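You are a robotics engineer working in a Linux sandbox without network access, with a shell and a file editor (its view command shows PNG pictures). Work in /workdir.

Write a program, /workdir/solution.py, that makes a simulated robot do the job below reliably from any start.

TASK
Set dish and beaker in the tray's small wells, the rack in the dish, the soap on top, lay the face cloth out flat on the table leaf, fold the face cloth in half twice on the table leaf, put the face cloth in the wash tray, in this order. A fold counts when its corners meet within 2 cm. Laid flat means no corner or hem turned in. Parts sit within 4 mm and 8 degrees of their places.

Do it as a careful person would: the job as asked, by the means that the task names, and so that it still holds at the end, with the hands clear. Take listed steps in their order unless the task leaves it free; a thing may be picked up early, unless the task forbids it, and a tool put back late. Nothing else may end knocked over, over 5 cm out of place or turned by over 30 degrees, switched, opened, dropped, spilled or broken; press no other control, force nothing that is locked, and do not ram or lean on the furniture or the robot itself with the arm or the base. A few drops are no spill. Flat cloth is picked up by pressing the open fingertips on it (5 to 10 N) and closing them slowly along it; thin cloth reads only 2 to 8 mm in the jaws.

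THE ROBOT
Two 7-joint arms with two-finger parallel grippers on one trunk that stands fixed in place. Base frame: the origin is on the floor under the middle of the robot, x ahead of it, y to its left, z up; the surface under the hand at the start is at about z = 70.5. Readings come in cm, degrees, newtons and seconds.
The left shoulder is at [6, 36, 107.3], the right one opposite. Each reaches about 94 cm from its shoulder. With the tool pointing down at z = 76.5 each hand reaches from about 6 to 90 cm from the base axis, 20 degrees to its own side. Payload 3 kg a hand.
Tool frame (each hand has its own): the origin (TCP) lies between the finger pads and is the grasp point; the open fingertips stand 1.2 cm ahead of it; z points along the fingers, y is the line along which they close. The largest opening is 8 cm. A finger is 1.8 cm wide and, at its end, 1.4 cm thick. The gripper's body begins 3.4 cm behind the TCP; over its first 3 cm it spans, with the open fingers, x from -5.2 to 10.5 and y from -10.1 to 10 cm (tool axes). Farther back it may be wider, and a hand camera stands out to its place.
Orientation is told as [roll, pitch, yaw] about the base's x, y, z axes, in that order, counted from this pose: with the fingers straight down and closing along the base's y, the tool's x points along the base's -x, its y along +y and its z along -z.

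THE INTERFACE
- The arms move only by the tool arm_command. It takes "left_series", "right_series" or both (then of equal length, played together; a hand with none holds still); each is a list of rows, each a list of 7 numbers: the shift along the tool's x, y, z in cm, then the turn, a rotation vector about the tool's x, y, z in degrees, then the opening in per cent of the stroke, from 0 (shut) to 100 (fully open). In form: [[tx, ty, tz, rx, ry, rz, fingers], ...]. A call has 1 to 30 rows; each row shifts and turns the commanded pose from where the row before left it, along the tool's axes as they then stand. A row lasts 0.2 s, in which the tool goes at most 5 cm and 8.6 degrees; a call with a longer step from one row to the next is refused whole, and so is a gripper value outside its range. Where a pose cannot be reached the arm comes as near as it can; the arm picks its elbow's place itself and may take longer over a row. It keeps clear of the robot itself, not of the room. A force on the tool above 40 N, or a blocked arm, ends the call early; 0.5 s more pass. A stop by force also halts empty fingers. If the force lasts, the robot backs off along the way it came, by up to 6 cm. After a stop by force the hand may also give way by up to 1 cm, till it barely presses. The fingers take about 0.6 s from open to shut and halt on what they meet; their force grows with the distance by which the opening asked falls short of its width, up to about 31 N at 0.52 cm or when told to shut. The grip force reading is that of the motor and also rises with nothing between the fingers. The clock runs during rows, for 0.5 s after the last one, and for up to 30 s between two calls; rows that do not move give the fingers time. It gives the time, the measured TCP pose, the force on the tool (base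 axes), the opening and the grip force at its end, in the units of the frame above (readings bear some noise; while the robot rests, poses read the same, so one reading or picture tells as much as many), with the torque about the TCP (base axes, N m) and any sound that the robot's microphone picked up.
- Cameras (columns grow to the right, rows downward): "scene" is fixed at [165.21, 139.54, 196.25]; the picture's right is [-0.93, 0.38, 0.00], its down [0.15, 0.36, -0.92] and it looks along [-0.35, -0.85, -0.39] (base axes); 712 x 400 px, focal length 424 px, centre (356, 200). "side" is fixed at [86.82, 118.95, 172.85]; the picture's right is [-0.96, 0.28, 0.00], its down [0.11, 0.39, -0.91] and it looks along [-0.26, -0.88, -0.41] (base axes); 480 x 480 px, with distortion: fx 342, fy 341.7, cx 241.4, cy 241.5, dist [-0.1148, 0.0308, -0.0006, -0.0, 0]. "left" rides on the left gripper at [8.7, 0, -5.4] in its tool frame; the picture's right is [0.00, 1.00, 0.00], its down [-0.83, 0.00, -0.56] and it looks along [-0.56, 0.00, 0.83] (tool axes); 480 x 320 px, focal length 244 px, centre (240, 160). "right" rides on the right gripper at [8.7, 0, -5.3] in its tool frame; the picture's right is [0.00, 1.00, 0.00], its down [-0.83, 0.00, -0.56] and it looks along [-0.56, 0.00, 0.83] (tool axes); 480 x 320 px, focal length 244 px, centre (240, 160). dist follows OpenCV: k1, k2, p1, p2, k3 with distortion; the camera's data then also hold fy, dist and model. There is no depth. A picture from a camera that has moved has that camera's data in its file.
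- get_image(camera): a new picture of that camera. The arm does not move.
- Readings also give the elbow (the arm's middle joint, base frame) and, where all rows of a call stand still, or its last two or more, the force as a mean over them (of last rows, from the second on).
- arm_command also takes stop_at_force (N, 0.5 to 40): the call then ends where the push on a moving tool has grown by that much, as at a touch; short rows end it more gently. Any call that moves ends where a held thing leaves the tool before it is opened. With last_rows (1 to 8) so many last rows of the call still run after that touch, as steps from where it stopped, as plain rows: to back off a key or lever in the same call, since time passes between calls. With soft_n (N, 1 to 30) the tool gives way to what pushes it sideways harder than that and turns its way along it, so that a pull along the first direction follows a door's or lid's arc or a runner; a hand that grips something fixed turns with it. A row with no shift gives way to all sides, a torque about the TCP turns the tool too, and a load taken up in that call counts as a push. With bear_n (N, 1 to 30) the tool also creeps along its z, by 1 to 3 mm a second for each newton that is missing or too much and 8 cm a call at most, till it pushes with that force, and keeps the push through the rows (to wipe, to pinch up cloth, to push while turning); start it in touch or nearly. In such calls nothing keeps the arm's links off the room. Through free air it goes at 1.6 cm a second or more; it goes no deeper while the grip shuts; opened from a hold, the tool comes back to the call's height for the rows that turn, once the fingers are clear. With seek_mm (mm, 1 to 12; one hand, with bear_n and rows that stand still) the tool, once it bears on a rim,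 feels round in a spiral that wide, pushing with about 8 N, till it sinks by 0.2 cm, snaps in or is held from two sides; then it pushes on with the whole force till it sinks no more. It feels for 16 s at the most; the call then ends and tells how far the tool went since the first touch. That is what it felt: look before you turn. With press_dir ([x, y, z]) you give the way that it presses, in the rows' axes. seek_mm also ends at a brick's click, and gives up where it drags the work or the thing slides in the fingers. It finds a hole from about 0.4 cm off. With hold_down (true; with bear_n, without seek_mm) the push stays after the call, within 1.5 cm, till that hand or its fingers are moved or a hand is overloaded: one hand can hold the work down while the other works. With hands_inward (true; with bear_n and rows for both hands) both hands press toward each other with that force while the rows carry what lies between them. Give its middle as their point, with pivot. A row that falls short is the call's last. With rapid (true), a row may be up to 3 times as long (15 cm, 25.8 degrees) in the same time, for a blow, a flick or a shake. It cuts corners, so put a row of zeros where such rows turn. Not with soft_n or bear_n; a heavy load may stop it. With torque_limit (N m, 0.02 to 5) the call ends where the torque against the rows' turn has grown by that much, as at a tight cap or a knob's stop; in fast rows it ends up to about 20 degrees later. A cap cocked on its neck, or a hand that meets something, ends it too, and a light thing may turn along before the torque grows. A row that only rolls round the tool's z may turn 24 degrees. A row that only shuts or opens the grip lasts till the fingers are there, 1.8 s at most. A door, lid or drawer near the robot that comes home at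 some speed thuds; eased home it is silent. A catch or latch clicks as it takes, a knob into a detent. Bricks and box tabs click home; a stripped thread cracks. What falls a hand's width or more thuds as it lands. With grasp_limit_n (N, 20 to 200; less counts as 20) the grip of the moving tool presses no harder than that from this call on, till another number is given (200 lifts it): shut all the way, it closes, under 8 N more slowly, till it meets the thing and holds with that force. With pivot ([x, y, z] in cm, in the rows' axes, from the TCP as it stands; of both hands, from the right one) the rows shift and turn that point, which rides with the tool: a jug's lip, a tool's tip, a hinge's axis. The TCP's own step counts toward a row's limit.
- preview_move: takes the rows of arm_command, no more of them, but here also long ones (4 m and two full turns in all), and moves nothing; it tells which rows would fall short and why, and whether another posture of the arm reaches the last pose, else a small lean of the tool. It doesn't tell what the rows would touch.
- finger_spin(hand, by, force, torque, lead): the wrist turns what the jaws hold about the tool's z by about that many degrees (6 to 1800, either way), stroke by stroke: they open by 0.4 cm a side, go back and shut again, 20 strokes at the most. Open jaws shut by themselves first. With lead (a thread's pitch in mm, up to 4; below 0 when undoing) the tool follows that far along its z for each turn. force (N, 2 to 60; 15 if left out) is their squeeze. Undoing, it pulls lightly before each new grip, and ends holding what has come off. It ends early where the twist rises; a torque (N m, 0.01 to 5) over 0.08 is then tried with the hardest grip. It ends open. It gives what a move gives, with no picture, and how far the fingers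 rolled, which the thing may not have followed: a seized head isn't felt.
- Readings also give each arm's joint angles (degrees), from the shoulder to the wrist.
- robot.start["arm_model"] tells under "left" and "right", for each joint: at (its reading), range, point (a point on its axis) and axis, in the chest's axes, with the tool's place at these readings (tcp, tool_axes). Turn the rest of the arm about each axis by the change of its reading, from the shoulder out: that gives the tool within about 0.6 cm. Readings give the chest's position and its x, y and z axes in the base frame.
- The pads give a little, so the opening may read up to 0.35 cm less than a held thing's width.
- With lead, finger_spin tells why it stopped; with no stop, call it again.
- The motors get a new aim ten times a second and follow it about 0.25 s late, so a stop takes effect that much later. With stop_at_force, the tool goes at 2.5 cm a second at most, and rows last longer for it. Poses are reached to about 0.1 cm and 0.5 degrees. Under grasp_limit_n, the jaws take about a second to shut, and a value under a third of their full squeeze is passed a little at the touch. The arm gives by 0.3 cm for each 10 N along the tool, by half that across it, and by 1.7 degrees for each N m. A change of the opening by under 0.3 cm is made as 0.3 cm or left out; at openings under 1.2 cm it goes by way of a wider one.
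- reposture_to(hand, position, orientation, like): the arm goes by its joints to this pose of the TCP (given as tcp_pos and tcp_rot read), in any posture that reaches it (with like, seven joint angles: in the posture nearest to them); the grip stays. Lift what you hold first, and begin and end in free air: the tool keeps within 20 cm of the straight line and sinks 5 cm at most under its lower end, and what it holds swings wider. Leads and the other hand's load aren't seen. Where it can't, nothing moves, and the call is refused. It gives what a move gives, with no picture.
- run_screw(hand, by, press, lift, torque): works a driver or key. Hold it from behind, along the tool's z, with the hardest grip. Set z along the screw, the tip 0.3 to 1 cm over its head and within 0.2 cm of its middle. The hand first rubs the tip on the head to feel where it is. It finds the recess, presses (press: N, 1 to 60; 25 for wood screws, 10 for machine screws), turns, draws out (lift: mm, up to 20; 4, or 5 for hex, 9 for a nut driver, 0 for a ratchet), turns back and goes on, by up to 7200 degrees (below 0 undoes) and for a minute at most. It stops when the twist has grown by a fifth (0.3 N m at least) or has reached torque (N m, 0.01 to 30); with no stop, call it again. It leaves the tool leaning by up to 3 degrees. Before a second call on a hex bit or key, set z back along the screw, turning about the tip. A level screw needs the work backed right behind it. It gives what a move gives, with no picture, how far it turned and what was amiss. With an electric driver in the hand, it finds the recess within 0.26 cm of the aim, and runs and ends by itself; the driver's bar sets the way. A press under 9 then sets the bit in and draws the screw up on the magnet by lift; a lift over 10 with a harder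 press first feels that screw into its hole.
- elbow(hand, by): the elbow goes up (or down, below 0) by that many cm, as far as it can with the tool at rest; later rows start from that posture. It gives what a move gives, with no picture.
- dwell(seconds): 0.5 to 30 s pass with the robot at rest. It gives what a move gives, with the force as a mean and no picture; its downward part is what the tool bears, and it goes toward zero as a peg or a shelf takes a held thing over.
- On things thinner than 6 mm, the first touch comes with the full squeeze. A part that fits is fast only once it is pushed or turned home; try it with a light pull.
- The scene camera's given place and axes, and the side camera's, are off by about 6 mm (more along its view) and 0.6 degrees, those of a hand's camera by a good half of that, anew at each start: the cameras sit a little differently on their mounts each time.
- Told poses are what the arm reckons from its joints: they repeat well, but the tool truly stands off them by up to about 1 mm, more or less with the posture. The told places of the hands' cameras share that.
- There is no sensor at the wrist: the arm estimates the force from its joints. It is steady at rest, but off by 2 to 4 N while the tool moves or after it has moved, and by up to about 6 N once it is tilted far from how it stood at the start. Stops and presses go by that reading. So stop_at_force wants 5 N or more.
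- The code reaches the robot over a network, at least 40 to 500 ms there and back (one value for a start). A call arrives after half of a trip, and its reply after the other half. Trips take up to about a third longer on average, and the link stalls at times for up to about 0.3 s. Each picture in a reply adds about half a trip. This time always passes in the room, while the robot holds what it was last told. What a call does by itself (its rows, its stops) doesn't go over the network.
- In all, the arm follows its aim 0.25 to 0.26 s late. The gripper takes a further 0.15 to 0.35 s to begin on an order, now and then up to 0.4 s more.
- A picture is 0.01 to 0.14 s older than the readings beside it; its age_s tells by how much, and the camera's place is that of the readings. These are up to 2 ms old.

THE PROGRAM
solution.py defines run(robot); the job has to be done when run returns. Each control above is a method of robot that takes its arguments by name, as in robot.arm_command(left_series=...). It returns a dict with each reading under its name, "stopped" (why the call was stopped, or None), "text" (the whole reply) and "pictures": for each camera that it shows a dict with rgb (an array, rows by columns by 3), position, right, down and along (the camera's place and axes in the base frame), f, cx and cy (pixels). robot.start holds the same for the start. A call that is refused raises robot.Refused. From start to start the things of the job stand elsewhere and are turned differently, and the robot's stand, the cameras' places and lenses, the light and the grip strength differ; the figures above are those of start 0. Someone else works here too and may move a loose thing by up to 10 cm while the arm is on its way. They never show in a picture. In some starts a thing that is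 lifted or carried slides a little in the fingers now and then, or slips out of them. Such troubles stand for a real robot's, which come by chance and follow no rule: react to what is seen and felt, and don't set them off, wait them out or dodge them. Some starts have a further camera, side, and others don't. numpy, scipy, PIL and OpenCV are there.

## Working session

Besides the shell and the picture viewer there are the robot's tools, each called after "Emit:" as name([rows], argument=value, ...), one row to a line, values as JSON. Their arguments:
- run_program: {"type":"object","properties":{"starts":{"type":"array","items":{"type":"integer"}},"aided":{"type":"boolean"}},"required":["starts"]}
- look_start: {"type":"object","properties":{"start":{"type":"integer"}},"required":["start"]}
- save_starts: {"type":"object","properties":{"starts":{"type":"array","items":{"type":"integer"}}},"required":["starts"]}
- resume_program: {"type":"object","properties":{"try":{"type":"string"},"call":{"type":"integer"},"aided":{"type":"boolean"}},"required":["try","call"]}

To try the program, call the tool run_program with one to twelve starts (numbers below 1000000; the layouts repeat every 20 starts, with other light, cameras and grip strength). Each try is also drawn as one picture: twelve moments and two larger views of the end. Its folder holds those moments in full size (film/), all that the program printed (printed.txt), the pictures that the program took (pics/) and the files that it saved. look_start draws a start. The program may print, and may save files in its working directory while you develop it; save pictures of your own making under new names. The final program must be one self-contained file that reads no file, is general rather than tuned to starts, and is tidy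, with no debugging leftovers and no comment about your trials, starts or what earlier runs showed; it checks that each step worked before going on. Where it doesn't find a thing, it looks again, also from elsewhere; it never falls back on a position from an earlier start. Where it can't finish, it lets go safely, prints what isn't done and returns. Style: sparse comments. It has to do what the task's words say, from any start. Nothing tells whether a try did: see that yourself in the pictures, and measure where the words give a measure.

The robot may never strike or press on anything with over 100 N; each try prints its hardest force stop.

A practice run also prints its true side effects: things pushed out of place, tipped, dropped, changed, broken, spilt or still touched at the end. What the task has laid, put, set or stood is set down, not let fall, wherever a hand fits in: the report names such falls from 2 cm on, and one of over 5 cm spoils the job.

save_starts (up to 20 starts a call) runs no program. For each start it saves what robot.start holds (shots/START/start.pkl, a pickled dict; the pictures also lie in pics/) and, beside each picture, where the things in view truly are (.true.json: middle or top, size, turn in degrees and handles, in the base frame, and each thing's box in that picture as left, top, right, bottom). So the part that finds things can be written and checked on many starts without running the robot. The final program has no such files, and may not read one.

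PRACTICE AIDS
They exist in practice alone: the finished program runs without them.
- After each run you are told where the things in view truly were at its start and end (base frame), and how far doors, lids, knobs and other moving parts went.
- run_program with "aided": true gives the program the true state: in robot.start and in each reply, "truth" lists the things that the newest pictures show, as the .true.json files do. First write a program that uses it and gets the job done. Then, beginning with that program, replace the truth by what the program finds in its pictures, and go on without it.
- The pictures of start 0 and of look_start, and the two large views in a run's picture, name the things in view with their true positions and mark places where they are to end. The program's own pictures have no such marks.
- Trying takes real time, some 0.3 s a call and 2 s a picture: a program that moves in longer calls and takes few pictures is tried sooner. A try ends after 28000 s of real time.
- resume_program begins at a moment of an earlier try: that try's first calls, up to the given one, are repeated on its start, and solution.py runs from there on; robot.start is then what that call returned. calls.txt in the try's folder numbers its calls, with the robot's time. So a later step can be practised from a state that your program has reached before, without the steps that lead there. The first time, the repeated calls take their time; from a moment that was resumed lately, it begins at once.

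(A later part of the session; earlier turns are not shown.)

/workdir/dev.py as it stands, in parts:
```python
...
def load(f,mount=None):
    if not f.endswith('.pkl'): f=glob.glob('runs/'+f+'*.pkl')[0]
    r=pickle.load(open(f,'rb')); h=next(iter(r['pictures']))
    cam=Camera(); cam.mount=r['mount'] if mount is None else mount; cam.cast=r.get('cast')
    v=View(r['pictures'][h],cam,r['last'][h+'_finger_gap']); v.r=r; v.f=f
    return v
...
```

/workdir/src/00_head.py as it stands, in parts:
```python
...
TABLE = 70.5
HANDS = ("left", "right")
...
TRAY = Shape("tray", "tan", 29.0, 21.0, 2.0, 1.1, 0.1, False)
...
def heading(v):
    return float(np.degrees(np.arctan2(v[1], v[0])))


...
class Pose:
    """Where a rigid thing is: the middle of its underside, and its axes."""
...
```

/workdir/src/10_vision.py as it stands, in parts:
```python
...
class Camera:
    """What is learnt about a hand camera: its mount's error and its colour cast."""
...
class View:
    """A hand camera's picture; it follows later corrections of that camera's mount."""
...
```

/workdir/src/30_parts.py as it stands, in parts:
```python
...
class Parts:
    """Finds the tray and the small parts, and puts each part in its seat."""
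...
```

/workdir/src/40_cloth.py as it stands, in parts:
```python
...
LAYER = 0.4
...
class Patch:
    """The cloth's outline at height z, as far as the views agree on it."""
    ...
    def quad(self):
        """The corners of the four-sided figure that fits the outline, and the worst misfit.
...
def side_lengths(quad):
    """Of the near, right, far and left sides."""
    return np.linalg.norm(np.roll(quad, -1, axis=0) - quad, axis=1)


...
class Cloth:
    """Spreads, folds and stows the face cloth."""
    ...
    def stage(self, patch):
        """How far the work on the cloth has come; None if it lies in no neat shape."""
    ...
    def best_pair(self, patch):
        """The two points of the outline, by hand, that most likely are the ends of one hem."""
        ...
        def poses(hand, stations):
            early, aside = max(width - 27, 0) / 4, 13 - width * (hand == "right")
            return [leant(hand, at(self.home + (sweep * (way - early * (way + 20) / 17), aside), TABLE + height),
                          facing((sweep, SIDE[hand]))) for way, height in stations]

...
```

View /workdir/runs/048_start101/film.png

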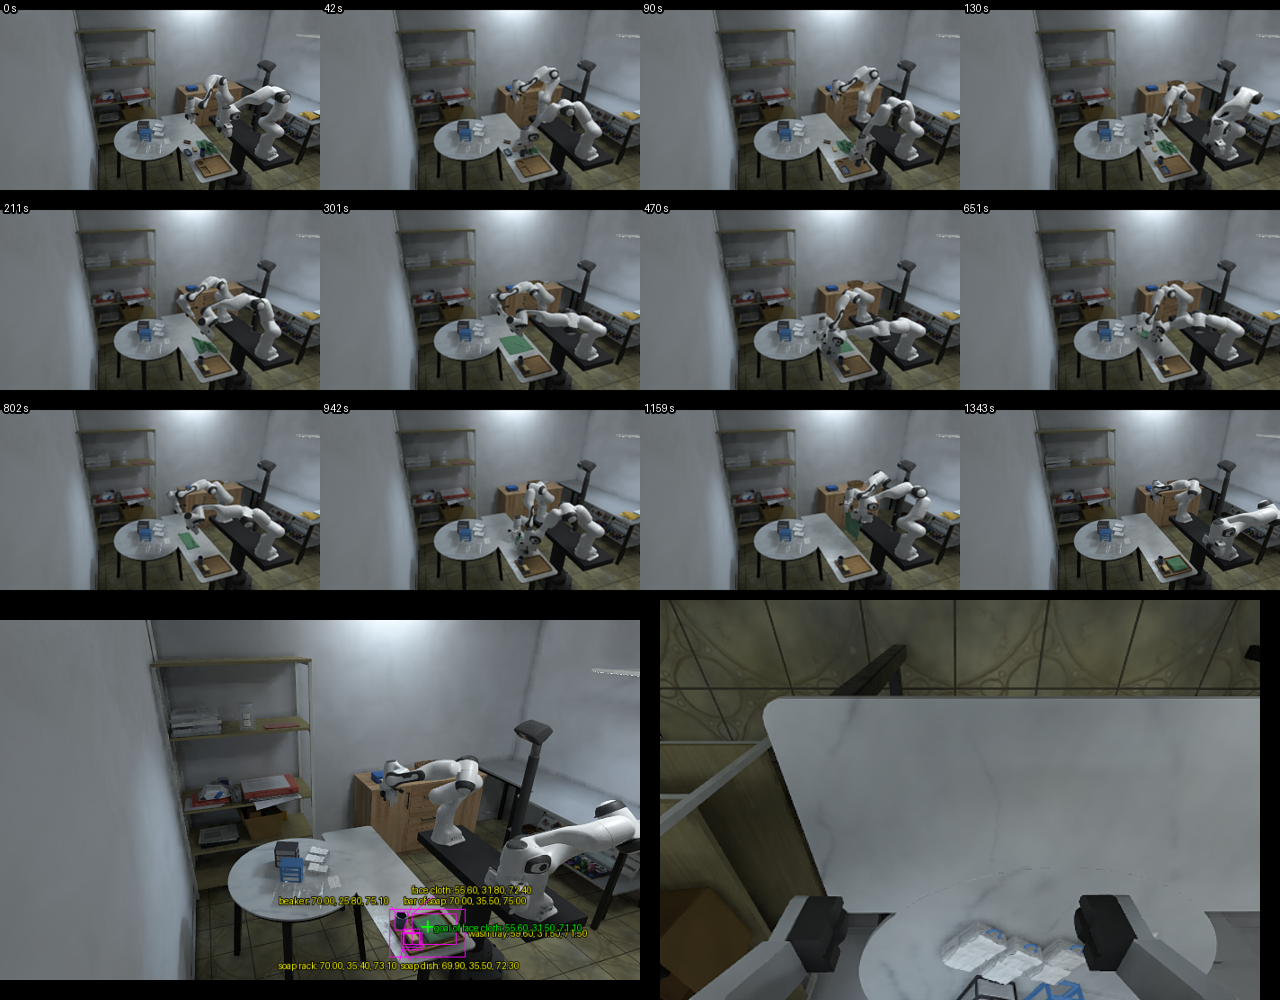

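```bash
cd /workdir; ls runs/048_start101/pics | wc -l; ls runs/048_start101/pics | head -6; cat runs/048_start101/pics/$(ls runs/048_start101/pics | grep json | sed -n 60p); echo; awk '{printf "%s:%s%s ", $1,$2,($4=="arm_command"?"":"["substr($4,1,5)"]")}' runs/048_start101/calls.txt | cut -c1500-9000; cat mont.py
```

```text
324
000_left.json
000_left.png
000_right.json
000_right.png
000_scene.json
000_scene.png
{"position": [63.51, 12.57, 109.3], "right": [-0.1976, 0.8974, -0.3946], "down": [0.966, 0.2467, 0.0774], "along": [0.1668, -0.3659, -0.9156], "f": 243.6, "cx": 240.0, "cy": 160.0, "age_s": 0.056}
6 142:232.2 143:234.0 144:240.5 145:245.0 146:246.6 147:248.3 148:253.6 149:256.4 150:258.1 151:264.2 152:264.3[get_i] 153:264.5[get_i] 154:268.2 155:268.3[get_i] 156:268.6[get_i] 157:270.1 158:271.9 159:273.6 160:275.5 161:277.1 162:278.4 163:280.4 164:285.5 165:287.2 166:288.8 167:294.1 168:296.6 169:298.3 170:301.2 171:301.3[get_i] 172:301.6[get_i] 173:307.2 174:307.3[get_i] 175:307.6[get_i] 176:309.1 177:311.0 178:313.1 179:315.0 180:317.2 181:322.3 182:323.8 183:325.4 184:330.9 185:333.6 186:335.3 187:340.4 188:340.5[get_i] 189:340.7[get_i] 190:345.2 191:345.3[get_i] 192:345.5[get_i] 193:347.1 194:349.0 195:350.6 196:352.5 197:354.9 198:358.8 199:360.4 200:362.1 201:366.0 202:366.1[get_i] 203:366.4[get_i] 204:367.7 205:367.8[get_i] 206:368.1[get_i] 207:371.4 208:371.5[get_i] 209:373.1 210:374.9 211:376.6 212:379.4 213:386.3 214:389.7 215:390.8 216:392.5 217:395.8 218:395.9[get_i] 219:396.2[get_i] 220:399.4 221:399.6[get_i] 222:399.8[get_i] 223:401.3 224:403.3 225:404.9 226:406.8 227:413.7 228:415.9 229:417.6 230:419.0 231:419.1[get_i] 232:419.4[get_i] 233:420.9 234:422.6 235:424.2 236:426.1 237:428.5 238:433.6 239:435.3 240:437.1 241:442.3 242:444.4 243:446.1 244:448.9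 245:449.1[get_i] 246:449.3[get_i] 247:454.9 248:455.1[get_i] 249:455.3[get_i] 250:456.8 251:458.8 252:460.5 253:463.1 254:469.5 255:474.6 256:476.3 257:481.6 258:483.0 259:484.7 260:490.0 261:490.2[get_i] 262:490.4[get_i] 263:494.6 264:494.8[get_i] 265:495.0[get_i] 266:496.5 267:498.6 268:500.2 269:502.1 270:504.3 271:508.2 272:509.9 273:511.5 274:515.4 275:515.5[get_i] 276:515.7[get_i] 277:519.1 278:519.2[get_i] 279:521.1 280:523.0 281:524.7 282:526.5 283:527.7 284:529.4 285:533.2 286:534.5 287:536.1 288:539.6 289:539.8[get_i] 290:540.0[get_i] 291:544.6 292:546.6 293:551.5 294:551.6[get_i] 295:551.9[get_i] 296:557.2 297:559.2 298:563.6 299:563.8[get_i] 300:564.0[get_i] 301:565.2 302:565.4[get_i] 303:565.6[get_i] 304:569.5 305:569.6[get_i] 306:571.2 307:572.8 308:574.5 309:577.3 310:579.2 311:585.9 312:589.9 313:595.6 314:597.3 315:602.1 316:602.3[get_i] 317:602.5[get_i] 318:608.8 319:609.0[get_i] 320:610.6 321:612.3 322:614.0 323:615.6 324:617.7 325:619.5 326:622.1 327:627.9 328:629.5 329:635.7 330:635.9[get_i] 331:636.0[get_i] 332:642.3 333:642.4[get_i] 334:642.6[get_i] 335:644.2 336:645.9 337:647.6 338:650.0 339:651.2 340:653.0 341:658.1 342:659.8 343:661.3 344:666.5 345:667.8 346:669.5 347:674.6 348:674.7[get_i] 349:674.9[get_i] 350:678.5 351:678.7[get_i] 352:680.2 353:681.9 354:683.5 355:685.6 356:687.1 357:688.8 358:691.2 359:692.5 360:694.1 361:698.0 362:698.1[get_i] 363:698.3[get_i] 364:705.0 365:705.1[get_i] 366:706.6 367:708.3 368:710.0 369:713.2 370:719.6 371:721.9 372:723.2 373:724.8 374:730.3 375:730.4[get_i] 376:730.6[get_i] 377:736.3 378:736.5[get_i] 379:736.7[get_i] 380:738.2 381:740.1 382:741.8 383:744.1 384:746.5 385:751.7 386:753.3 387:755.0 388:760.2 389:766.9 390:768.5 391:774.0 392:774.3[get_i] 393:774.5[get_i] 394:778.4 395:778.5[get_i] 396:780.0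 397:781.9 398:783.6 399:786.6 400:788.7 401:791.0 402:796.6 403:798.3 404:802.1 405:802.3[get_i] 406:802.5[get_i] 407:805.7 408:805.8[get_i] 409:806.0[get_i] 410:807.6 411:809.2 412:810.9 413:812.8 414:814.0 415:815.8 416:822.1 417:829.3 418:830.9 419:832.4 420:832.5[get_i] 421:832.7[get_i] 422:834.3 423:836.0 424:837.7 425:840.0 426:846.9 427:851.6 428:853.2 429:854.7 430:860.0 431:862.1 432:863.8 433:866.7 434:866.8[get_i] 435:867.0[get_i] 436:872.5 437:872.7[get_i] 438:874.2 439:875.8 440:877.5 441:879.7 442:882.0 443:884.8 444:886.1 445:887.7 446:893.5 447:893.7[get_i] 448:893.9[get_i] 449:896.9 450:897.1[get_i] 451:897.3[get_i] 452:899.6 453:901.4 454:903.1 455:904.9 456:911.9 457:917.0 458:918.7 459:924.0 460:926.4 461:928.1 462:931.1 463:931.4[get_i] 464:931.6[get_i] 465:936.7 466:936.9[get_i] 467:937.1[get_i] 468:938.6 469:940.5 470:942.2 471:944.5 472:946.8 473:950.9 474:952.5 475:954.1 476:955.8 477:961.1 478:968.1 479:969.8 480:975.4 481:975.5[get_i] 482:975.7[get_i] 483:979.0 484:980.1 485:982.9[repos] 486:983.9 487:988.2[repos] 488:992.2 489:993.3 490:994.5 491:996.0 492:998.9[repos] 493:1003.3 494:1005.9 495:1006.0[get_i] 496:1006.2[get_i] 497:1008.2 498:1009.2 499:1010.8[repos] 500:1011.8 501:1014.4[repos] 502:1017.4 503:1019.0 504:1020.2 505:1022.8[repos] 506:1024.3 507:1028.0[repos] 508:1031.4 509:1033.7 510:1033.9[get_i] 511:1034.1[get_i] 512:1037.4 513:1037.7[get_i] 514:1037.9[get_i] 515:1039.5 516:1041.2 517:1042.8 518:1044.7 519:1046.2 520:1047.4 521:1063.0 522:1065.3 523:1067.0 524:1068.5 525:1068.6[get_i] 526:1068.8[get_i] 527:1070.4 528:1072.2 529:1073.9 530:1076.5 531:1083.3 532:1087.6 533:1089.3 534:1090.9 535:1092.4 536:1097.6 537:1099.7 538:1101.4 539:1104.3 540:1104.4[get_i] 541:1104.6[get_i] 542:1110.5 543:1110.7[get_i] 544:1112.2 545:1113.9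 546:1115.5 547:1118.0 548:1120.0 549:1122.3 550:1127.9 551:1129.6 552:1135.0 553:1135.2[get_i] 554:1135.4[get_i] 555:1141.5 556:1141.6[get_i] 557:1141.9[get_i] 558:1143.4 559:1145.1 560:1146.7 561:1148.6 562:1150.6 563:1155.7 564:1157.2 565:1158.6 566:1160.3 567:1165.6 568:1167.9 569:1169.6 570:1175.6 571:1175.8[get_i] 572:1176.0[get_i] 573:1179.5 574:1179.6[get_i] 575:1179.8[get_i] 576:1181.4 577:1183.2 578:1184.9 579:1186.9 580:1188.7 581:1193.4 582:1195.1 583:1196.8 584:1202.0 585:1203.3 586:1204.9 587:1207.8 588:1208.0[get_i] 589:1208.2[get_i] 590:1213.6 591:1213.8[get_i] 592:1214.0[get_i] 593:1215.5 594:1217.4 595:1219.0 596:1221.4 597:1223.6 598:1228.7 599:1230.3 600:1231.8 601:1237.1 602:1239.4 603:1241.0 604:1246.7 605:1246.8[get_i] 606:1247.0[get_i] 607:1251.3 608:1251.4[get_i] 609:1251.6[get_i] 610:1253.2 611:1255.0 612:1256.7 613:1258.5 614:1265.4 615:1269.3 616:1270.5 617:1272.2 618:1276.0 619:1276.2[get_i] 620:1276.4[get_i] 621:1279.8 622:1279.9[get_i] 623:1281.7 624:1283.3 625:1285.0 626:1286.8 627:1293.3 628:1297.0 629:1298.2 630:1299.9 631:1303.3 632:1303.4[get_i] 633:1303.6[get_i] 634:1306.3 635:1306.5[get_i] 636:1309.6 637:1309.7[get_i] 638:1311.3 639:1312.9 640:1314.6 641:1316.4 642:1318.5 643:1324.2 644:1326.2 645:1327.9 646:1332.3 647:1332.5[get_i] 648:1332.7[get_i] 649:1337.3 650:1337.5[get_i] 651:1339.0 652:1339.2[get_i] 653:1342.6 
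import sys,cv2,numpy as np
def mont(files,out,cols=4,scale=1.0,labels=None):
    ims=[cv2.imread(f) if isinstance(f,str) else f for f in files]
    h=max(i.shape[0] for i in ims); w=max(i.shape[1] for i in ims)
    rows=(len(ims)+cols-1)//cols
    H,W=int(h*scale),int(w*scale)
    M=np.zeros((rows*H,cols*W,3),np.uint8)
    for k,i in enumerate(ims):
        i=cv2.resize(i,None,fx=scale,fy=scale,interpolation=cv2.INTER_CUBIC if scale>1 else cv2.INTER_AREA)[:H,:W].copy()
        if labels: cv2.putText(i,str(labels[k]),(3,14),0,0.5,(0,255,255),1)
        M[k//cols*H:k//cols*H+i.shape[0],k%cols*W:k%cols*W+i.shape[1]]=i
    cv2.imwrite(out,M)
if __name__=='__main__':
    import os
    out,cols,scale=sys.argv[1],int(sys.argv[2]),float(sys.argv[3])
    mont(sys.argv[4:],out,cols,scale,[os.path.basename(f) for f in sys.argv[4:]])
```

```bash
cd /workdir; ls runs/048_start101/pics | grep png | sed -n '40,170p' | tr '\n' ' '; python3 - <<'E'
import json,glob
for f in sorted(glob.glob('runs/048_start101/pics/*.json'))[60:]:
    d=json.load(open(f))
    if 'position' in d and d['position'][2]>100 and 'left' in f: print(f.split('/')[-1][:3],end=' ')
E
```

```text
160_right.png 167_left.png 168_right.png 183_left.png 184_right.png 187_left.png 188_right.png 205_left.png 206_right.png 208_left.png 209_right.png 224_left.png 225_right.png 227_left.png 228_right.png 239_left.png 240_right.png 242_left.png 243_right.png 245_left.png 257_left.png 258_right.png 260_left.png 261_right.png 271_left.png 272_right.png 286_left.png 287_right.png 289_left.png 290_right.png 303_left.png 304_right.png 307_left.png 308_right.png 318_left.png 319_right.png 321_right.png 333_left.png 334_right.png 339_left.png 340_right.png 344_left.png 345_right.png 347_left.png 348_right.png 350_right.png 362_left.png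 363_right.png 365_right.png 377_left.png 378_right.png 380_left.png 381_right.png 396_left.png 397_right.png 399_left.png 411_left.png 412_right.png 414_right.png 425_left.png 426_right.png 428_left.png 429_right.png 443_left.png 444_right.png 446_right.png 457_left.png 458_right.png 460_left.png 461_right.png 472_left.png 473_right.png 487_left.png 488_right.png 490_left.png 501_left.png 502_right.png 504_left.png 505_right.png 517_left.png 518_right.png 520_left.png 521_right.png 536_left.png 537_right.png 551_left.png 552_right.png 566_left.png 567_right.png 569_left.png 570_right.png 582_left.png 583_right.png 598_left.png 599_right.png 601_right.png 611_left.png 612_right.png 614_left.png 615_right.png 630_left.png 631_right.png 633_left.png 634_right.png 647_left.png 648_right.png 650_left.png 651_right.png 665_left.png 666_right.png 668_left.png 669_right.png 679_left.png 680_right.png 682_right.png 693_left.png 694_right.png 696_left.png 698_left.png 708_left.png 709_right.png 711_left.png 713_left.png 286 303 318 333 339 344 347 362 377 396 411 425 443 457 487 501 517 536 551 566 598 611 630 647 665 679 693 696 708 
```

```bash
cd /workdir; P=runs/048_start101/pics; python3 mont.py /tmp/m.png 6 0.55 $(for n in 183 205 224 239 242 257 271 286 303 318 333 339 344 347 362 377 396 411 425 443 457 472 487 501 517 536 551 566 582 598 611 630 647 665 679 693; do echo $P/${n}_left.png; done)
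```

```text
(no output)
```

View /tmp/m.png

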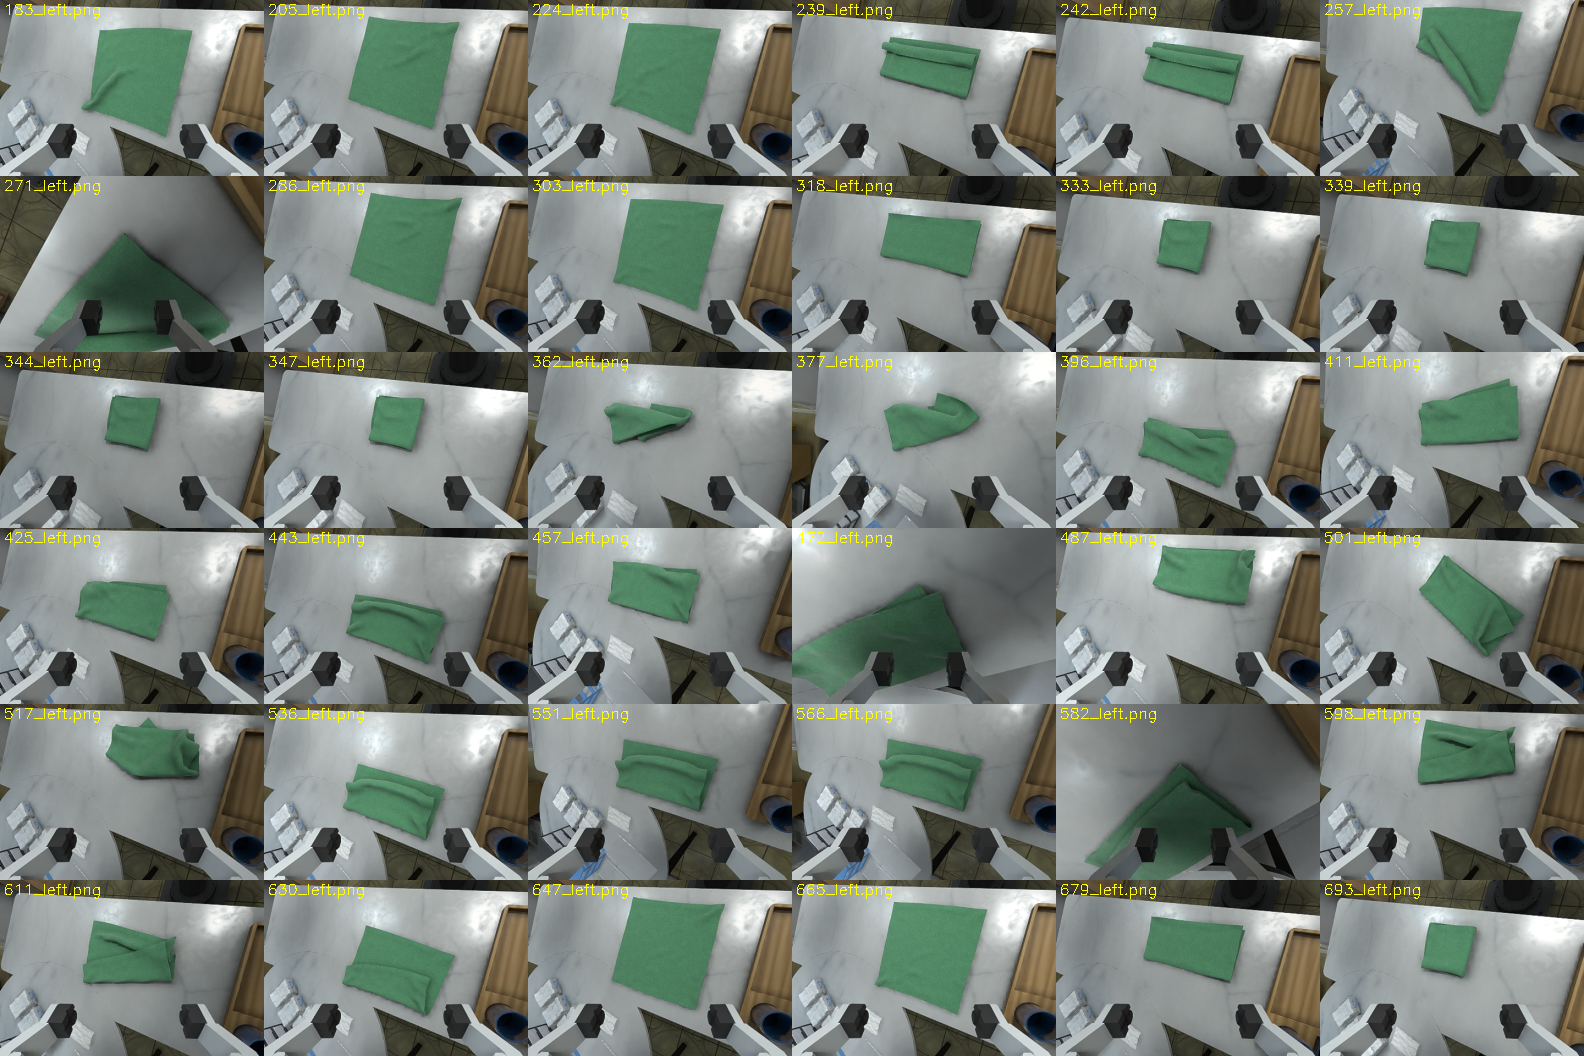

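```bash
cd /workdir; cat dev.py | head -40; cat > rp.py <<'E'
"""replay overviews of an unaided run: rp.py RUN_startN trayx trayy n1:layers n2 ..."""
from dev import *
import json,sys
from PIL import Image
def pic(d,n,h):
    p=json.load(open(f'runs/{d}/pics/{n:03d}_{h}.json')); p['rgb']=np.array(Image.open(f'runs/{d}/pics/{n:03d}_{h}.png').convert('RGB')); return p
class A: pass
def mk(tx,ty):
    pa=Parts(A()); pa.poses[TRAY]=Pose((tx,ty,TABLE),0.); pa.leaf_x=tx+1; return Cloth(A(),pa)
def patch(d,n,cl,layers=1):
    vs=[View(pic(d,n+k,h),Camera(),8.) for k,h in enumerate(HANDS)]
    return Patch(vs,cl.home-45,cl.home+45,TABLE+.3+(layers-1)*LAYER/2)
if __name__=='__main__':
    d=sys.argv[1]; cl=mk(float(sys.argv[2]),float(sys.argv[3]))
    for a in sys.argv[4:]:
        n,l=(list(map(int,a.split(':')))+[1])[:2]; p=patch(d,n,cl,l); q,m=p.quad()
        print(n,'area %d'%p.area,q.round(1).tolist(),side_lengths(q).round(1),'m%.1f r%.1f'%(m,p.rucked),cl.stage(p))
        if l==1:
            for cl.crease_side in(1,-1):
                c,pr=cl.best_pair(p); print('   ',cl.crease_side,round(c,1),pr and {h:(x.tip.round(1).tolist(),round(heading(x.outward)),round(x.flaw,1)) for h,x in pr.items()})
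E
python3 rp.py 048_start101 59.5 31.5 224 239:2 303 318:2 333:4 339:4 344:4 517 536 551 566
```

```text
import pickle,glob,json,time,numpy as np,cv2
exec(open('src/00_head.py').read()); exec(open('src/10_vision.py').read())
from mont import mont
def load(f,mount=None):
    if not f.endswith('.pkl'): f=glob.glob('runs/'+f+'*.pkl')[0]
    r=pickle.load(open(f,'rb')); h=next(iter(r['pictures']))
    cam=Camera(); cam.mount=r['mount'] if mount is None else mount; cam.cast=r.get('cast')
    v=View(r['pictures'][h],cam,r['last'][h+'_finger_gap']); v.r=r; v.f=f
    return v
NAMES={TRAY:'wash tray',DISH:'soap dish',RACK:'soap rack',SOAP:'bar of soap',BEAKER:'beaker'}
def truth(s):
    out={}
    for f in glob.glob(f'shots/{s%20}/pics/*.true.json'):
        for t in json.load(open(f))['things']:
            for sh,n in NAMES.items():
                if t['name']==n and 'centre' in t: out[sh]=Pose(at(t['centre'],70.5),t['yaw']+(90. if sh is TRAY else 0.))
    return out
def show(v,poses,k=2):
    im=cv2.resize(np.clip(v.image[...,::-1]*130,0,255).astype(np.uint8),None,fx=k,fy=k,interpolation=cv2.INTER_CUBIC)
    for sh,p in poses.items():
        if p is None: continue
        l,o,b=visible_edge(v,sh,p)
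        for u in v.project(p.point(l))+b: cv2.circle(im,tuple(np.clip(np.round((u+.5)*k-.5),-99,9999).astype(int).tolist()),0,(0,0,255),-1)
        l,o,t,off,n=match_edge(v,sh,p,3)
        for u,e in zip(t,off):
            if abs(e)>1.3: cv2.circle(im,tuple(np.round((u+.5)*k-.5).astype(int).tolist()),1,(0,255,255),-1)
    return im
def tool(v):
    h=next(iter(v.r['pictures'])); l=v.r['last']; ro,pi,ya=l[h+'_tcp_rot']
    return np.array(l[h+'_tcp_pos']),tool_axes(ya,pi,ro)
exec(open('src/20_motion.py').read()); exec(open('src/30_parts.py').read()); exec(open('src/40_cloth.py').read())
def tcorn(v):
    for t in v.r.get('truth',[]):
        if t['name']=='face cloth': return np.array(t['own_corners'])
224 area 851 [[46.6, 10.8], [47.0, -19.0], [75.3, -18.2], [75.9, 10.3]] [29.9 28.4 28.6 29.2] m0.8 r0.0 0
    1 1.3 {'left': ([76.2, 10.3], 43, np.float32(0.1)), 'right': ([76.2, -18.8], -44, np.float32(1.2))}
    -1 1.3 {'left': ([76.2, 10.3], 43, np.float32(0.1)), 'right': ([76.2, -18.8], -44, np.float32(1.2))}
239 area 401 [[46.8, 10.7], [46.9, -19.1], [60.2, -18.9], [60.2, 10.6]] [29.8 13.3 29.5 13.4] m0.5 r47.1 None
303 area 847 [[46.5, 11.3], [47.0, -18.4], [75.9, -17.1], [75.1, 11.4]] [29.7 28.9 28.5 28.6] m0.5 r0.0 0
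    1 1.0 {'left': ([75.7, 11.9], 47, np.float32(0.4)), 'right': ([76.4, -17.4], -43, np.float32(0.7))}
    -1 1.0 {'left': ([75.7, 11.9], 47, np.float32(0.4)), 'right': ([76.4, -17.4], -43, np.float32(0.7))}
318 area 439 [[45.9, 11.2], [47.2, -18.5], [61.6, -18.1], [60.5, 11.7]] [29.7 14.4 29.8 14.7] m0.4 r0.0 1
333 area 221 [[46.4, -3.5], [47.3, -18.9], [61.7, -17.7], [60.9, -3.1]] [15.4 14.4 14.6 14.5] m0.7 r3.6 None
339 area 221 [[46.4, -3.5], [47.4, -18.9], [61.7, -17.7], [60.9, -3.1]] [15.4 14.4 14.7 14.6] m0.7 r3.8 None
344 area 221 [[46.5, -3.5], [47.4, -18.9], [61.7, -17.7], [61.0, -3.1]] [15.4 14.4 14.6 14.5] m0.7 r3.7 None
517 area 357 [[45.2, 9.7], [46.3, -15.3], [60.8, -10.7], [57.8, 15.5]] [25.  15.2 26.4 13.9] m2.7 r4.5 None
    1 4.8 {'left': ([57.3, 14.8], 58, np.float32(0.5)), 'right': ([43.3, -2.6], -175, np.float32(0.8))}
    -1 1.9 {'left': ([57.3, 14.8], 58, np.float32(0.5)), 'right': ([56.7, -13.8], -57, np.float32(1.4))}
536 area 464 [[61.5, 11.4], [59.8, -18.2], [76.0, -19.3], [76.2, 10.3]] [29.7 16.2 29.6 14.7] m0.5 r10.1 None
    1 1.3 {'left': ([61.7, 11.4], 130, np.float32(0.2)), 'right': ([59.8, -18.3], -138, np.float32(0.5))}
    -1 1.9 {'left': ([76.5, 10.3], 41, np.float32(0.6)), 'right': ([76.3, -19.2], -44, np.float32(1.3))}
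551 area 462 [[61.5, 11.4], [59.9, -18.2], [76.0, -19.2], [76.1, 10.4]] [29.7 16.2 29.6 14.7] m0.4 r14.5 None
    1 1.5 {'left': ([61.7, 11.4], 131, np.float32(0.4)), 'right': ([59.9, -18.2], -138, np.float32(0.6))}
    -1 2.2 {'left': ([76.5, 10.3], 41, np.float32(0.8)), 'right': ([76.3, -19.1], -44, np.float32(1.4))}
566 area 462 [[61.5, 11.4], [59.9, -18.2], [76.0, -19.3], [76.2, 10.3]] [29.7 16.2 29.6 14.7] m0.4 r9.8 None
    1 1.5 {'left': ([61.8, 11.3], 131, np.float32(0.3)), 'right': ([59.8, -18.2], -139, np.float32(0.5))}
    -1 2.1 {'left': ([76.5, 10.3], 41, np.float32(0.8)), 'right': ([76.3, -19.2], -44, np.float32(1.3))}
```

```bash
cd /workdir; P=runs/048_start101; python3 mont.py /tmp/m.png 3 0.75 $P/film/07_651s.png $P/film/08_802s.png $P/film/09_942s.png $P/pics/333_left.png $P/pics/536_left.png $P/pics/537_right.png $P/pics/551_left.png $P/pics/552_right.png $P/pics/567_right.png; for n in 517_left 518_right 536_left 537_right 551_left 552_right 566_left 567_right 569_left 570_right; do echo $n $(cut -c1-170 $P/pics/$n.json); done; awk '$1>=480 && $1<=512' $P/calls.txt | tr '\n' ';'
```

```text
517_left {"position": [63.79, 12.79, 109.36], "right": [-0.2483, 0.8988, -0.361], "down": [0.9675, 0.2489, -0.0455], "along": [0.049, -0.3606, -0.9314], "f": 243.6, "cx": 240.0, "
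518_right {"position": [63.85, -20.14, 109.33], "right": [0.248, 0.8991, 0.3605], "down": [0.9678, -0.2466, -0.0505], "along": [0.0435, 0.3614, -0.9314], "f": 243.6, "cx": 240.0, "
536_left {"position": [64.01, 12.87, 109.37], "right": [-0.2455, 0.8998, -0.3606], "down": [0.9686, 0.2427, -0.0538], "along": [0.0391, -0.3625, -0.9311], "f": 243.6, "cx": 240.0,
537_right {"position": [63.73, -20.17, 109.24], "right": [0.248, 0.898, 0.3635], "down": [0.9673, -0.2501, -0.0425], "along": [0.0527, 0.3621, -0.9307], "f": 243.6, "cx": 240.0, "c
551_left {"position": [62.15, 12.3, 108.79], "right": [-0.1485, 0.901, -0.4077], "down": [0.9502, 0.2442, 0.1934], "along": [0.2738, -0.3586, -0.8924], "f": 243.6, "cx": 240.0, "c
552_right {"position": [66.93, -20.8, 109.42], "right": [0.2013, 0.8983, 0.3905], "down": [0.9661, -0.248, 0.0723], "along": [0.1618, 0.3628, -0.9177], "f": 243.6, "cx": 240.0, "cy
566_left {"position": [62.13, 12.28, 108.83], "right": [-0.151, 0.9006, -0.4075], "down": [0.9491, 0.2473, 0.195], "along": [0.2764, -0.3574, -0.8921], "f": 243.6, "cx": 240.0, "c
567_right {"position": [66.98, -20.47, 109.4], "right": [0.1981, 0.8981, 0.3926], "down": [0.967, -0.2446, 0.0716], "along": [0.1603, 0.3655, -0.9169], "f": 243.6, "cx": 240.0, "cy
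569_left {"position": [57.47, 16.41, 85.26], "right": [0.762, 0.6476, 0.0034], "down": [0.5336, -0.6309, 0.5632], "along": [0.3668, -0.4273, -0.8263], "f": 243.6, "cx": 240.0, "cy
570_right {"position": [54.71, -22.59, 85.45], "right": [-0.6699, 0.7424, 0.0006], "down": [0.6167, 0.5559, 0.5574], "along": [0.4134, 0.3738, -0.8303], "f": 243.6, "cx": 240.0, "c
480 975.4 s arm_command;481 975.5 s get_image;482 975.7 s get_image;483 979.0 s arm_command;484 980.1 s arm_command;485 982.9 s reposture_to;486 983.9 s arm_command;487 988.2 s reposture_to;488 992.2 s arm_command;489 993.3 s arm_command;490 994.5 s arm_command;491 996.0 s arm_command;492 998.9 s reposture_to;493 1003.3 s arm_command;494 1005.9 s arm_command;495 1006.0 s get_image;496 1006.2 s get_image;497 1008.2 s arm_command;498 1009.2 s arm_command;499 1010.8 s reposture_to;500 1011.8 s arm_command;501 1014.4 s reposture_to;502 1017.4 s arm_command;503 1019.0 s arm_command;504 1020.2 s arm_command;505 1022.8 s reposture_to;506 1024.3 s arm_command;507 1028.0 s reposture_to;508 1031.4 s arm_command;509 1033.7 s arm_command;510 1033.9 s get_image;511 1034.1 s get_image;512 1037.4 s arm_command;
```

View /tmp/m.png

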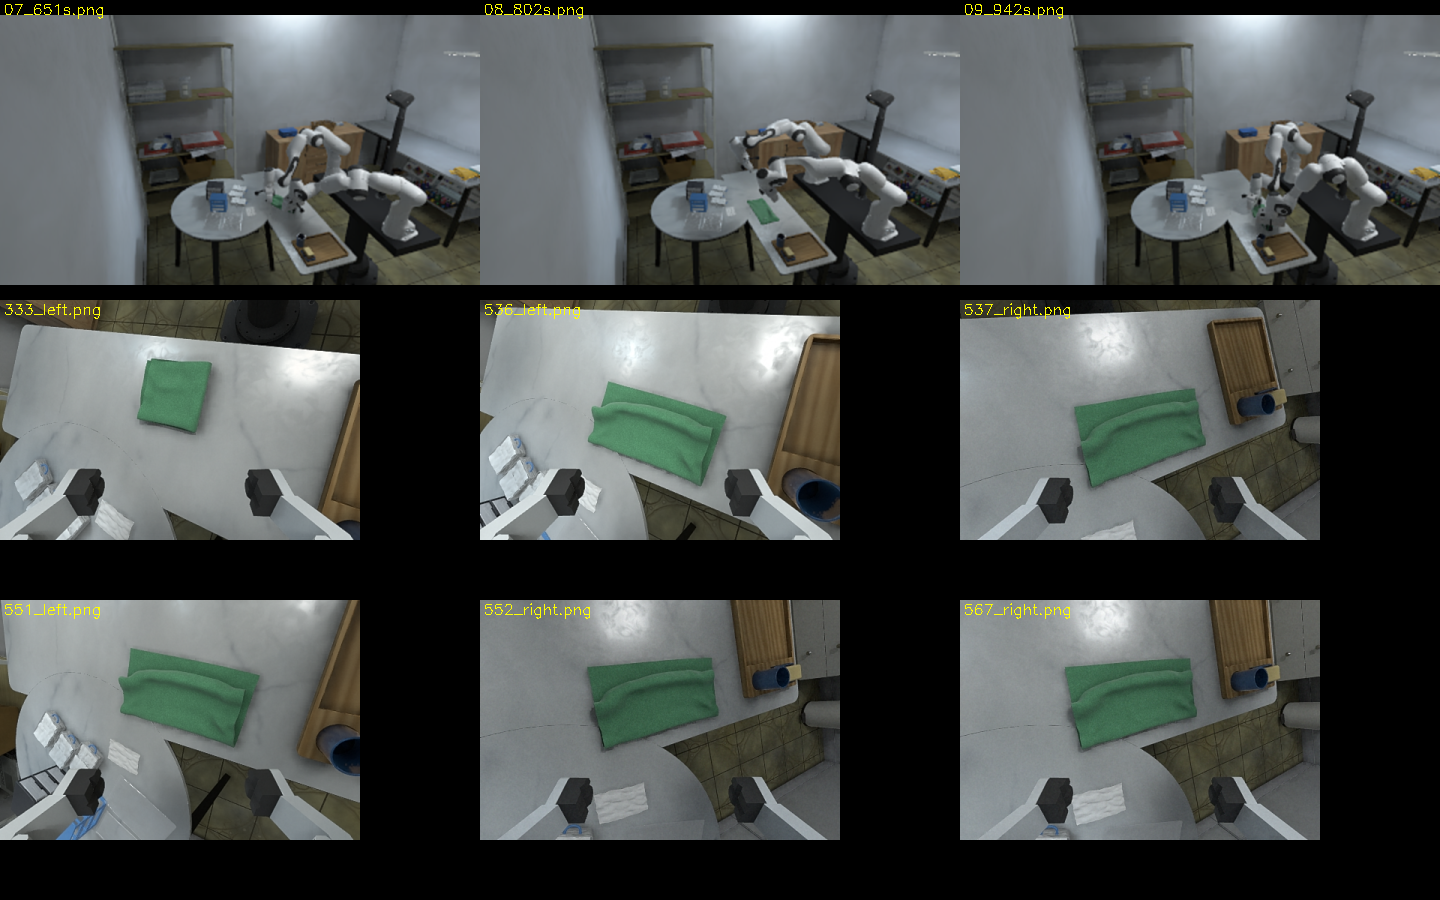

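```bash
cd /workdir; grep -h -o -E "\) [a-zA-Z].*" runs/04[5-7]_start*/log.txt | grep -v -E "^\) (stage|TRUE|True|False)" | sed -E 's/[0-9.]+/N/g' | cut -c1-110 | sort | uniq -c | sort -rn | head -20; grep -n -E "force on the tool|force .* N|blocked" runs/04[5-7]_start*/log.txt | grep -v stop_at_force | cut -c1-420 | head -20; awk '{printf "%s:%s%s ", $1,$2,($4=="arm_command"?"":"["substr($4,1,5)"]")}' runs/048_start104/calls.txt | grep -o -E ".{150}repos.{100}"
```

```text
     48 ) stopped in row N (left hand): the force on the tool changed by as much as was asked; the c
     25 ) stopped in row N (left hand): the force on the tool changed by as much as was asked; the 
     11 ) stopped in row N (right hand): the force on the tool changed by as much as was asked; the
     11 ) stopped in row N (left hand): the held thing left the tool; the commanded pose is now the 
      9 ) stopped in row N (left hand): the force on the tool passed its limit at N N (the readings
      5 ) stopped in row N (right hand): the held thing left the tool; the commanded pose is now the
      3 ) stopped in row N (left hand): the held thing left the tool; the commanded pose is now the
      2 ) stopped in row N (right hand): the force on the tool passed its limit at N N (the reading
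      1 ) stopped in row N (right hand): the held thing left the tool; the commanded pose is now th
      1 ) stopped in row N (right hand): the force on the tool passed its limit at N N (the readin
runs/045_start41/log.txt:150:  t204 let_go-grip 1  ('l', [61.95, 11.56, 72.16], [0.2, 0.0, -134.0], [0.2, 0.8, 2.5], 2.82) ('r', [59.31, -13.09, 71.71], [0.0, 0.0, 104.9], [0.0, 0.3, -0.3], 2.98) stopped in row 1 (right hand): the force on the tool passed its limit at 40 N (the reading
runs/045_start50/log.txt:189:  t335 carry-move 25  ('l', [40.21, -7.27, 96.66], [-0.6, 0.0, -174.8], [-1.3, 0.6, 0.4], 0.35) ('r', [29.07, -18.8, 96.85], [-0.6, 2.1, 95.5], [0.4, 2.1, -0.5], 0.74) stopped in row 17 (right hand): the force on the tool passed its limit at 40 N (the readin
runs/045_start50/log.txt:190:  t337 carry-move 12  ('l', [42.14, -6.57, 82.45], [-1.4, -2.6, -167.1], [1.1, 1.3, -2.0], 0.35) ('r', [32.75, -18.77, 81.93], [-2.9, 1.7, 97.7], [1.7, -0.1, -1.4], 0.74) stopped in row 9 (left hand): the force on the tool passed its limit at 46 N (the readings
runs/046_start59/log.txt:314:  t458 pinch-grip 5 {'bear_n': 7} ('l', [72.03, 2.9, 72.39], [-0.2, 0.0, -125.9], [-0.3, -0.2, 4.0], 3.24) ('r', [77.85, -19.67, 71.73], [0.1, 0.0, 149.9], [0.1, 0.0, -0.7], 2.64) stopped in row 4 (right hand): the force on the tool passed its limit at 40 N (the reading
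runs/046_start60/log.txt:58:  t120 pick-move 4  ('l', [56.55, 31.43, 79.95], [1.4, 0.6, 90.2], [1.9, 0.7, 3.9], 6.97) stopped in row 4 (left hand): the force on the tool passed its limit at 57 N (the readings
runs/046_start60/log.txt:65:  t137 pick-move 4  ('l', [56.52, 31.73, 80.01], [2.0, 0.0, 89.5], [-1.6, 0.1, -3.3], 6.97) stopped in row 4 (left hand): the force on the tool passed its limit at 58 N (the readings
runs/046_start60/log.txt:72:  t155 pick-move 4  ('l', [56.74, 31.62, 80.24], [1.0, 0.4, 89.5], [2.3, 1.0, 3.7], 6.99) stopped in row 4 (left hand): the force on the tool passed its limit at 47 N (the readings
runs/046_start60/log.txt:79:  t173 pick-move 4  ('l', [56.85, 31.63, 80.22], [1.1, -0.1, 90.0], [2.7, 1.5, 4.7], 6.95) stopped in row 4 (left hand): the force on the tool passed its limit at 59 N (the readings
runs/046_start60/log.txt:86:  t191 pick-move 4  ('l', [56.85, 31.66, 80.31], [0.7, 0.0, 89.2], [2.9, 1.8, 4.3], 6.93) stopped in row 4 (left hand): the force on the tool passed its limit at 54 N (the readings
runs/046_start60/log.txt:93:  t208 pick-move 4  ('l', [57.01, 31.51, 80.24], [1.0, -0.3, 88.3], [3.0, 0.8, 5.3], 7.03) stopped in row 4 (left hand): the force on the tool passed its limit at 56 N (the readings
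runs/046_start60/log.txt:100:  t226 pick-move 4  ('l', [57.12, 31.49, 80.27], [0.8, -0.4, 88.0], [3.1, 2.6, 5.1], 6.97) stopped in row 4 (left hand): the force on the tool passed its limit at 54 N (the readings
runs/046_start60/log.txt:107:  t244 pick-move 4  ('l', [57.08, 31.62, 80.24], [1.1, -0.5, 87.1], [2.3, 1.5, 4.1], 6.93) stopped in row 4 (left hand): the force on the tool passed its limit at 54 N (the readings
152:238.8 153:241.2 154:247.6 155:251.8 156:253.4 157:255.1 158:256.5 159:258.1 160:259.9 161:264.9 162:266.6 163:268.2 164:271.6 165:272.8 166:275.4[repos] 167:276.4 168:280.8[repos] 169:284.6 170:284.7[get_i] 171:284.9[get_i] 172:288.7 173:288.8[get_i] 
295.7 179:298.1 180:302.9 181:304.6 182:306.2 183:311.4 184:313.1 185:314.7 186:317.7 187:317.8[get_i] 188:318.0[get_i] 189:320.5 190:321.5 191:324.3[repos] 192:325.5 193:329.9[repos] 194:334.5 195:334.6[get_i] 196:334.8[get_i] 197:336.3 198:337.9 199:339
.8 201:343.4 202:344.6 203:346.5 204:351.5 205:353.1 206:354.7 207:360.0 208:362.5 209:364.1 210:368.1 211:369.3 212:371.8[repos] 213:372.9 214:377.3[repos] 215:381.0 216:381.1[get_i] 217:381.2[get_i] 218:385.4 219:385.5[get_i] 220:385.7[get_i] 221:387.2 
```

```bash
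cd /workdir; cat src/r0.py; cat res.py; python3 - <<'E'
import pickle
for s in (1,4):
    d=pickle.load(open(f'shots/{s}/start.pkl','rb')); print({k:v for k,v in d.items() if 'joint' in k or 'elbow' in k or 'tcp' in k})
print(d['arm_model'])
E
P=runs/048_start104; python3 mont.py /tmp/m.png 3 0.75 $P/film/0[5-9]*.png $P/film/10*.png;  ls $P/film
```

```text
def restore(robot):
    arms=Arms(robot); arms.truth=[]
    for h,(m,c) in {'left': ([-0.2765, -0.1277, -0.5914, 0.1176, 0.1291, -0.0707], [-0.021299999207258224, -0.00279999990016222]), 'right': ([-0.0267, 0.1836, -0.9131, -0.2342, -0.0258, -0.3296], [-0.016899999231100082, -0.03869999945163727])}.items(): arms.cameras[h].mount[:]=m; arms.cameras[h].cast=None if c is None else np.array(c)
    arms.easy={'left': [29.1, -2.7, 5.5, 130.0, 0.3, 52.7, 34.5], 'right': [-1.6, -17.4, 2.9, 157.2, 1.3, 40.1, 0.1]}
    return Cloth(arms,Pose((54.45,16.5,TABLE),0.))
import sys,glob,pickle,json,numpy as np
run=sys.argv[1]; s=int(run.split('start')[1])%20
M={}
for f in sorted(glob.glob(f'runs/{run}/L*.pkl')):
    r=pickle.load(open(f,'rb')); M[next(iter(r['pictures']))]=(r['mount'].round(4).tolist(),None if r['cast'] is None else r['cast'].round(4).tolist())
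st=pickle.load(open(f'shots/{s}/start.pkl','rb'))
tray=[t for f in glob.glob(f'shots/{s}/pics/*.true.json') for t in json.load(open(f))['things'] if t['name']=='wash tray' and 'centre' in t][0]['centre']
open('src/r0.py','w').write(f'''def restore(robot):
    arms=Arms(robot); arms.truth=[]
    for h,(m,c) in {M}.items(): arms.cameras[h].mount[:]=m; arms.cameras[h].cast=None if c is None else np.array(c)
    arms.easy={ {h:list(st[h+"_joint angles"]) for h in("left","right")} }
    parts=Parts(arms); parts.poses[TRAY]=Pose(({tray[0]-0.05},{tray[1]},TABLE),0.); parts.leaf_x={tray[0]+0.95}; parts.seated=list(SEATS)
    cl=Cloth(arms,parts); cl.middle=cl.home+(-6,4); return cl
''')
{'left_tcp_pos': [58.51, 25.59, 96.22], 'left_tcp_rot': [0.0, 0.0, 0.0], 'left_joint angles': [6.4, 6.1, 4.8, 128.3, -0.7, 45.7, 11.7], 'left_elbow': [17.41, 34.0, 137.89], 'right_tcp_pos': [63.73, -20.64, 102.61], 'right_tcp_rot': [0.0, 0.0, 0.0], 'right_joint angles': [10.7, 10.9, 4.4, 111.3, -1.0, 57.8, 15.6], 'right_elbow': [19.71, -32.81, 136.81]}
{'left_tcp_pos': [48.02, 6.93, 101.81], 'left_tcp_rot': [0.0, 0.0, 0.1], 'left_joint angles': [29.1, -2.7, 5.5, 130.0, 0.3, 52.7, 34.5], 'left_elbow': [11.49, 32.02, 139.3], 'right_tcp_pos': [44.34, -35.25, 95.22], 'right_tcp_rot': [0.0, -0.1, 0.1], 'right_joint angles': [-1.6, -17.4, 2.9, 157.2, 1.3, 40.1, 0.1], 'right_elbow': [4.41, -35.5, 139.89]}
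{'left': {'at': [29.14, -2.69, 5.51, 130.0, 0.31, 52.71, 34.53], 'range': [[-164.0, 164.0], [-99.0, 99.0], [-164.0, 164.0], [6.0, 174.0], [-164.0, 164.0], [-33.0, 179.0], [-209.0, 119.0]], 'point': [[6.0, 36.0, 0.0], [6.0, 36.0, 0.0], [4.71, 36.72, 31.57], [11.49, 32.04, 31.95], [40.76, 11.9, 15.22], [40.76, 11.9, 15.22], [48.02, 6.92, 4.52]], 'axis': [[0.0, 0.0, -1.0], [0.487, 0.8734, 0.0], [0.0409, -0.0228, -0.9989], [0.5685, 0.8227, 0.0045], [-0.6557, 0.4498, 0.6064], [0.5658, 0.8246, 0.0002], [0.0004, -0.0006, 1.0]], 'slides': [False, False, False, False, False, False, False], 'tcp': [48.01, 6.93, -5.48], 'tool_axes': [[-1.0, -0.0012, 0.0004], [-0.0012, 1.0, 0.0006], [-0.0004, 0.0006, -1.0]]}, 'right': {'at': [-1.63, -17.36, 2.92, 157.16, 1.33, 40.12, 0.08], 'range': [[-164.0, 164.0], [-99.0, 99.0], [-164.0, 164.0], [6.0, 174.0], [-164.0, 164.0], [-33.0, 179.0], [-209.0, 119.0]], 'point': [[6.0, -36.0, 0.0], [6.0, -36.0, 0.0], [-3.43, -35.73, 30.16], [4.45, -35.53, 32.62], [35.53, -35.27, 8.61], [35.53, -35.27, 8.61], [44.34, -35.25, -2.08]], 'axis': [[0.0, 0.0, 1.0], [0.0285, 0.9996, 0.0], [-0.2983, 0.0085, 0.9544], [-0.0202, 0.9997, -0.0152], [0.6454, 0.0014, -0.7639], [-0.0025, 1.0, -0.0002], [0.0012, -0.0002, -1.0]], 'slides': [False, False, False, False, False, False, False], 'tcp': [44.35, -35.25, -12.08], 'tool_axes': [[-1.0, -0.001, -0.0012], [-0.001, 1.0, -0.0002], [0.0012, -0.0002, -1.0]]}}
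00_0s.png
01_30s.png
02_55s.png
03_77s.png
04_100s.png
05_126s.png
06_159s.png
07_201s.png
08_252s.png
09_311s.png
10_392s.png
11_470s.png
```

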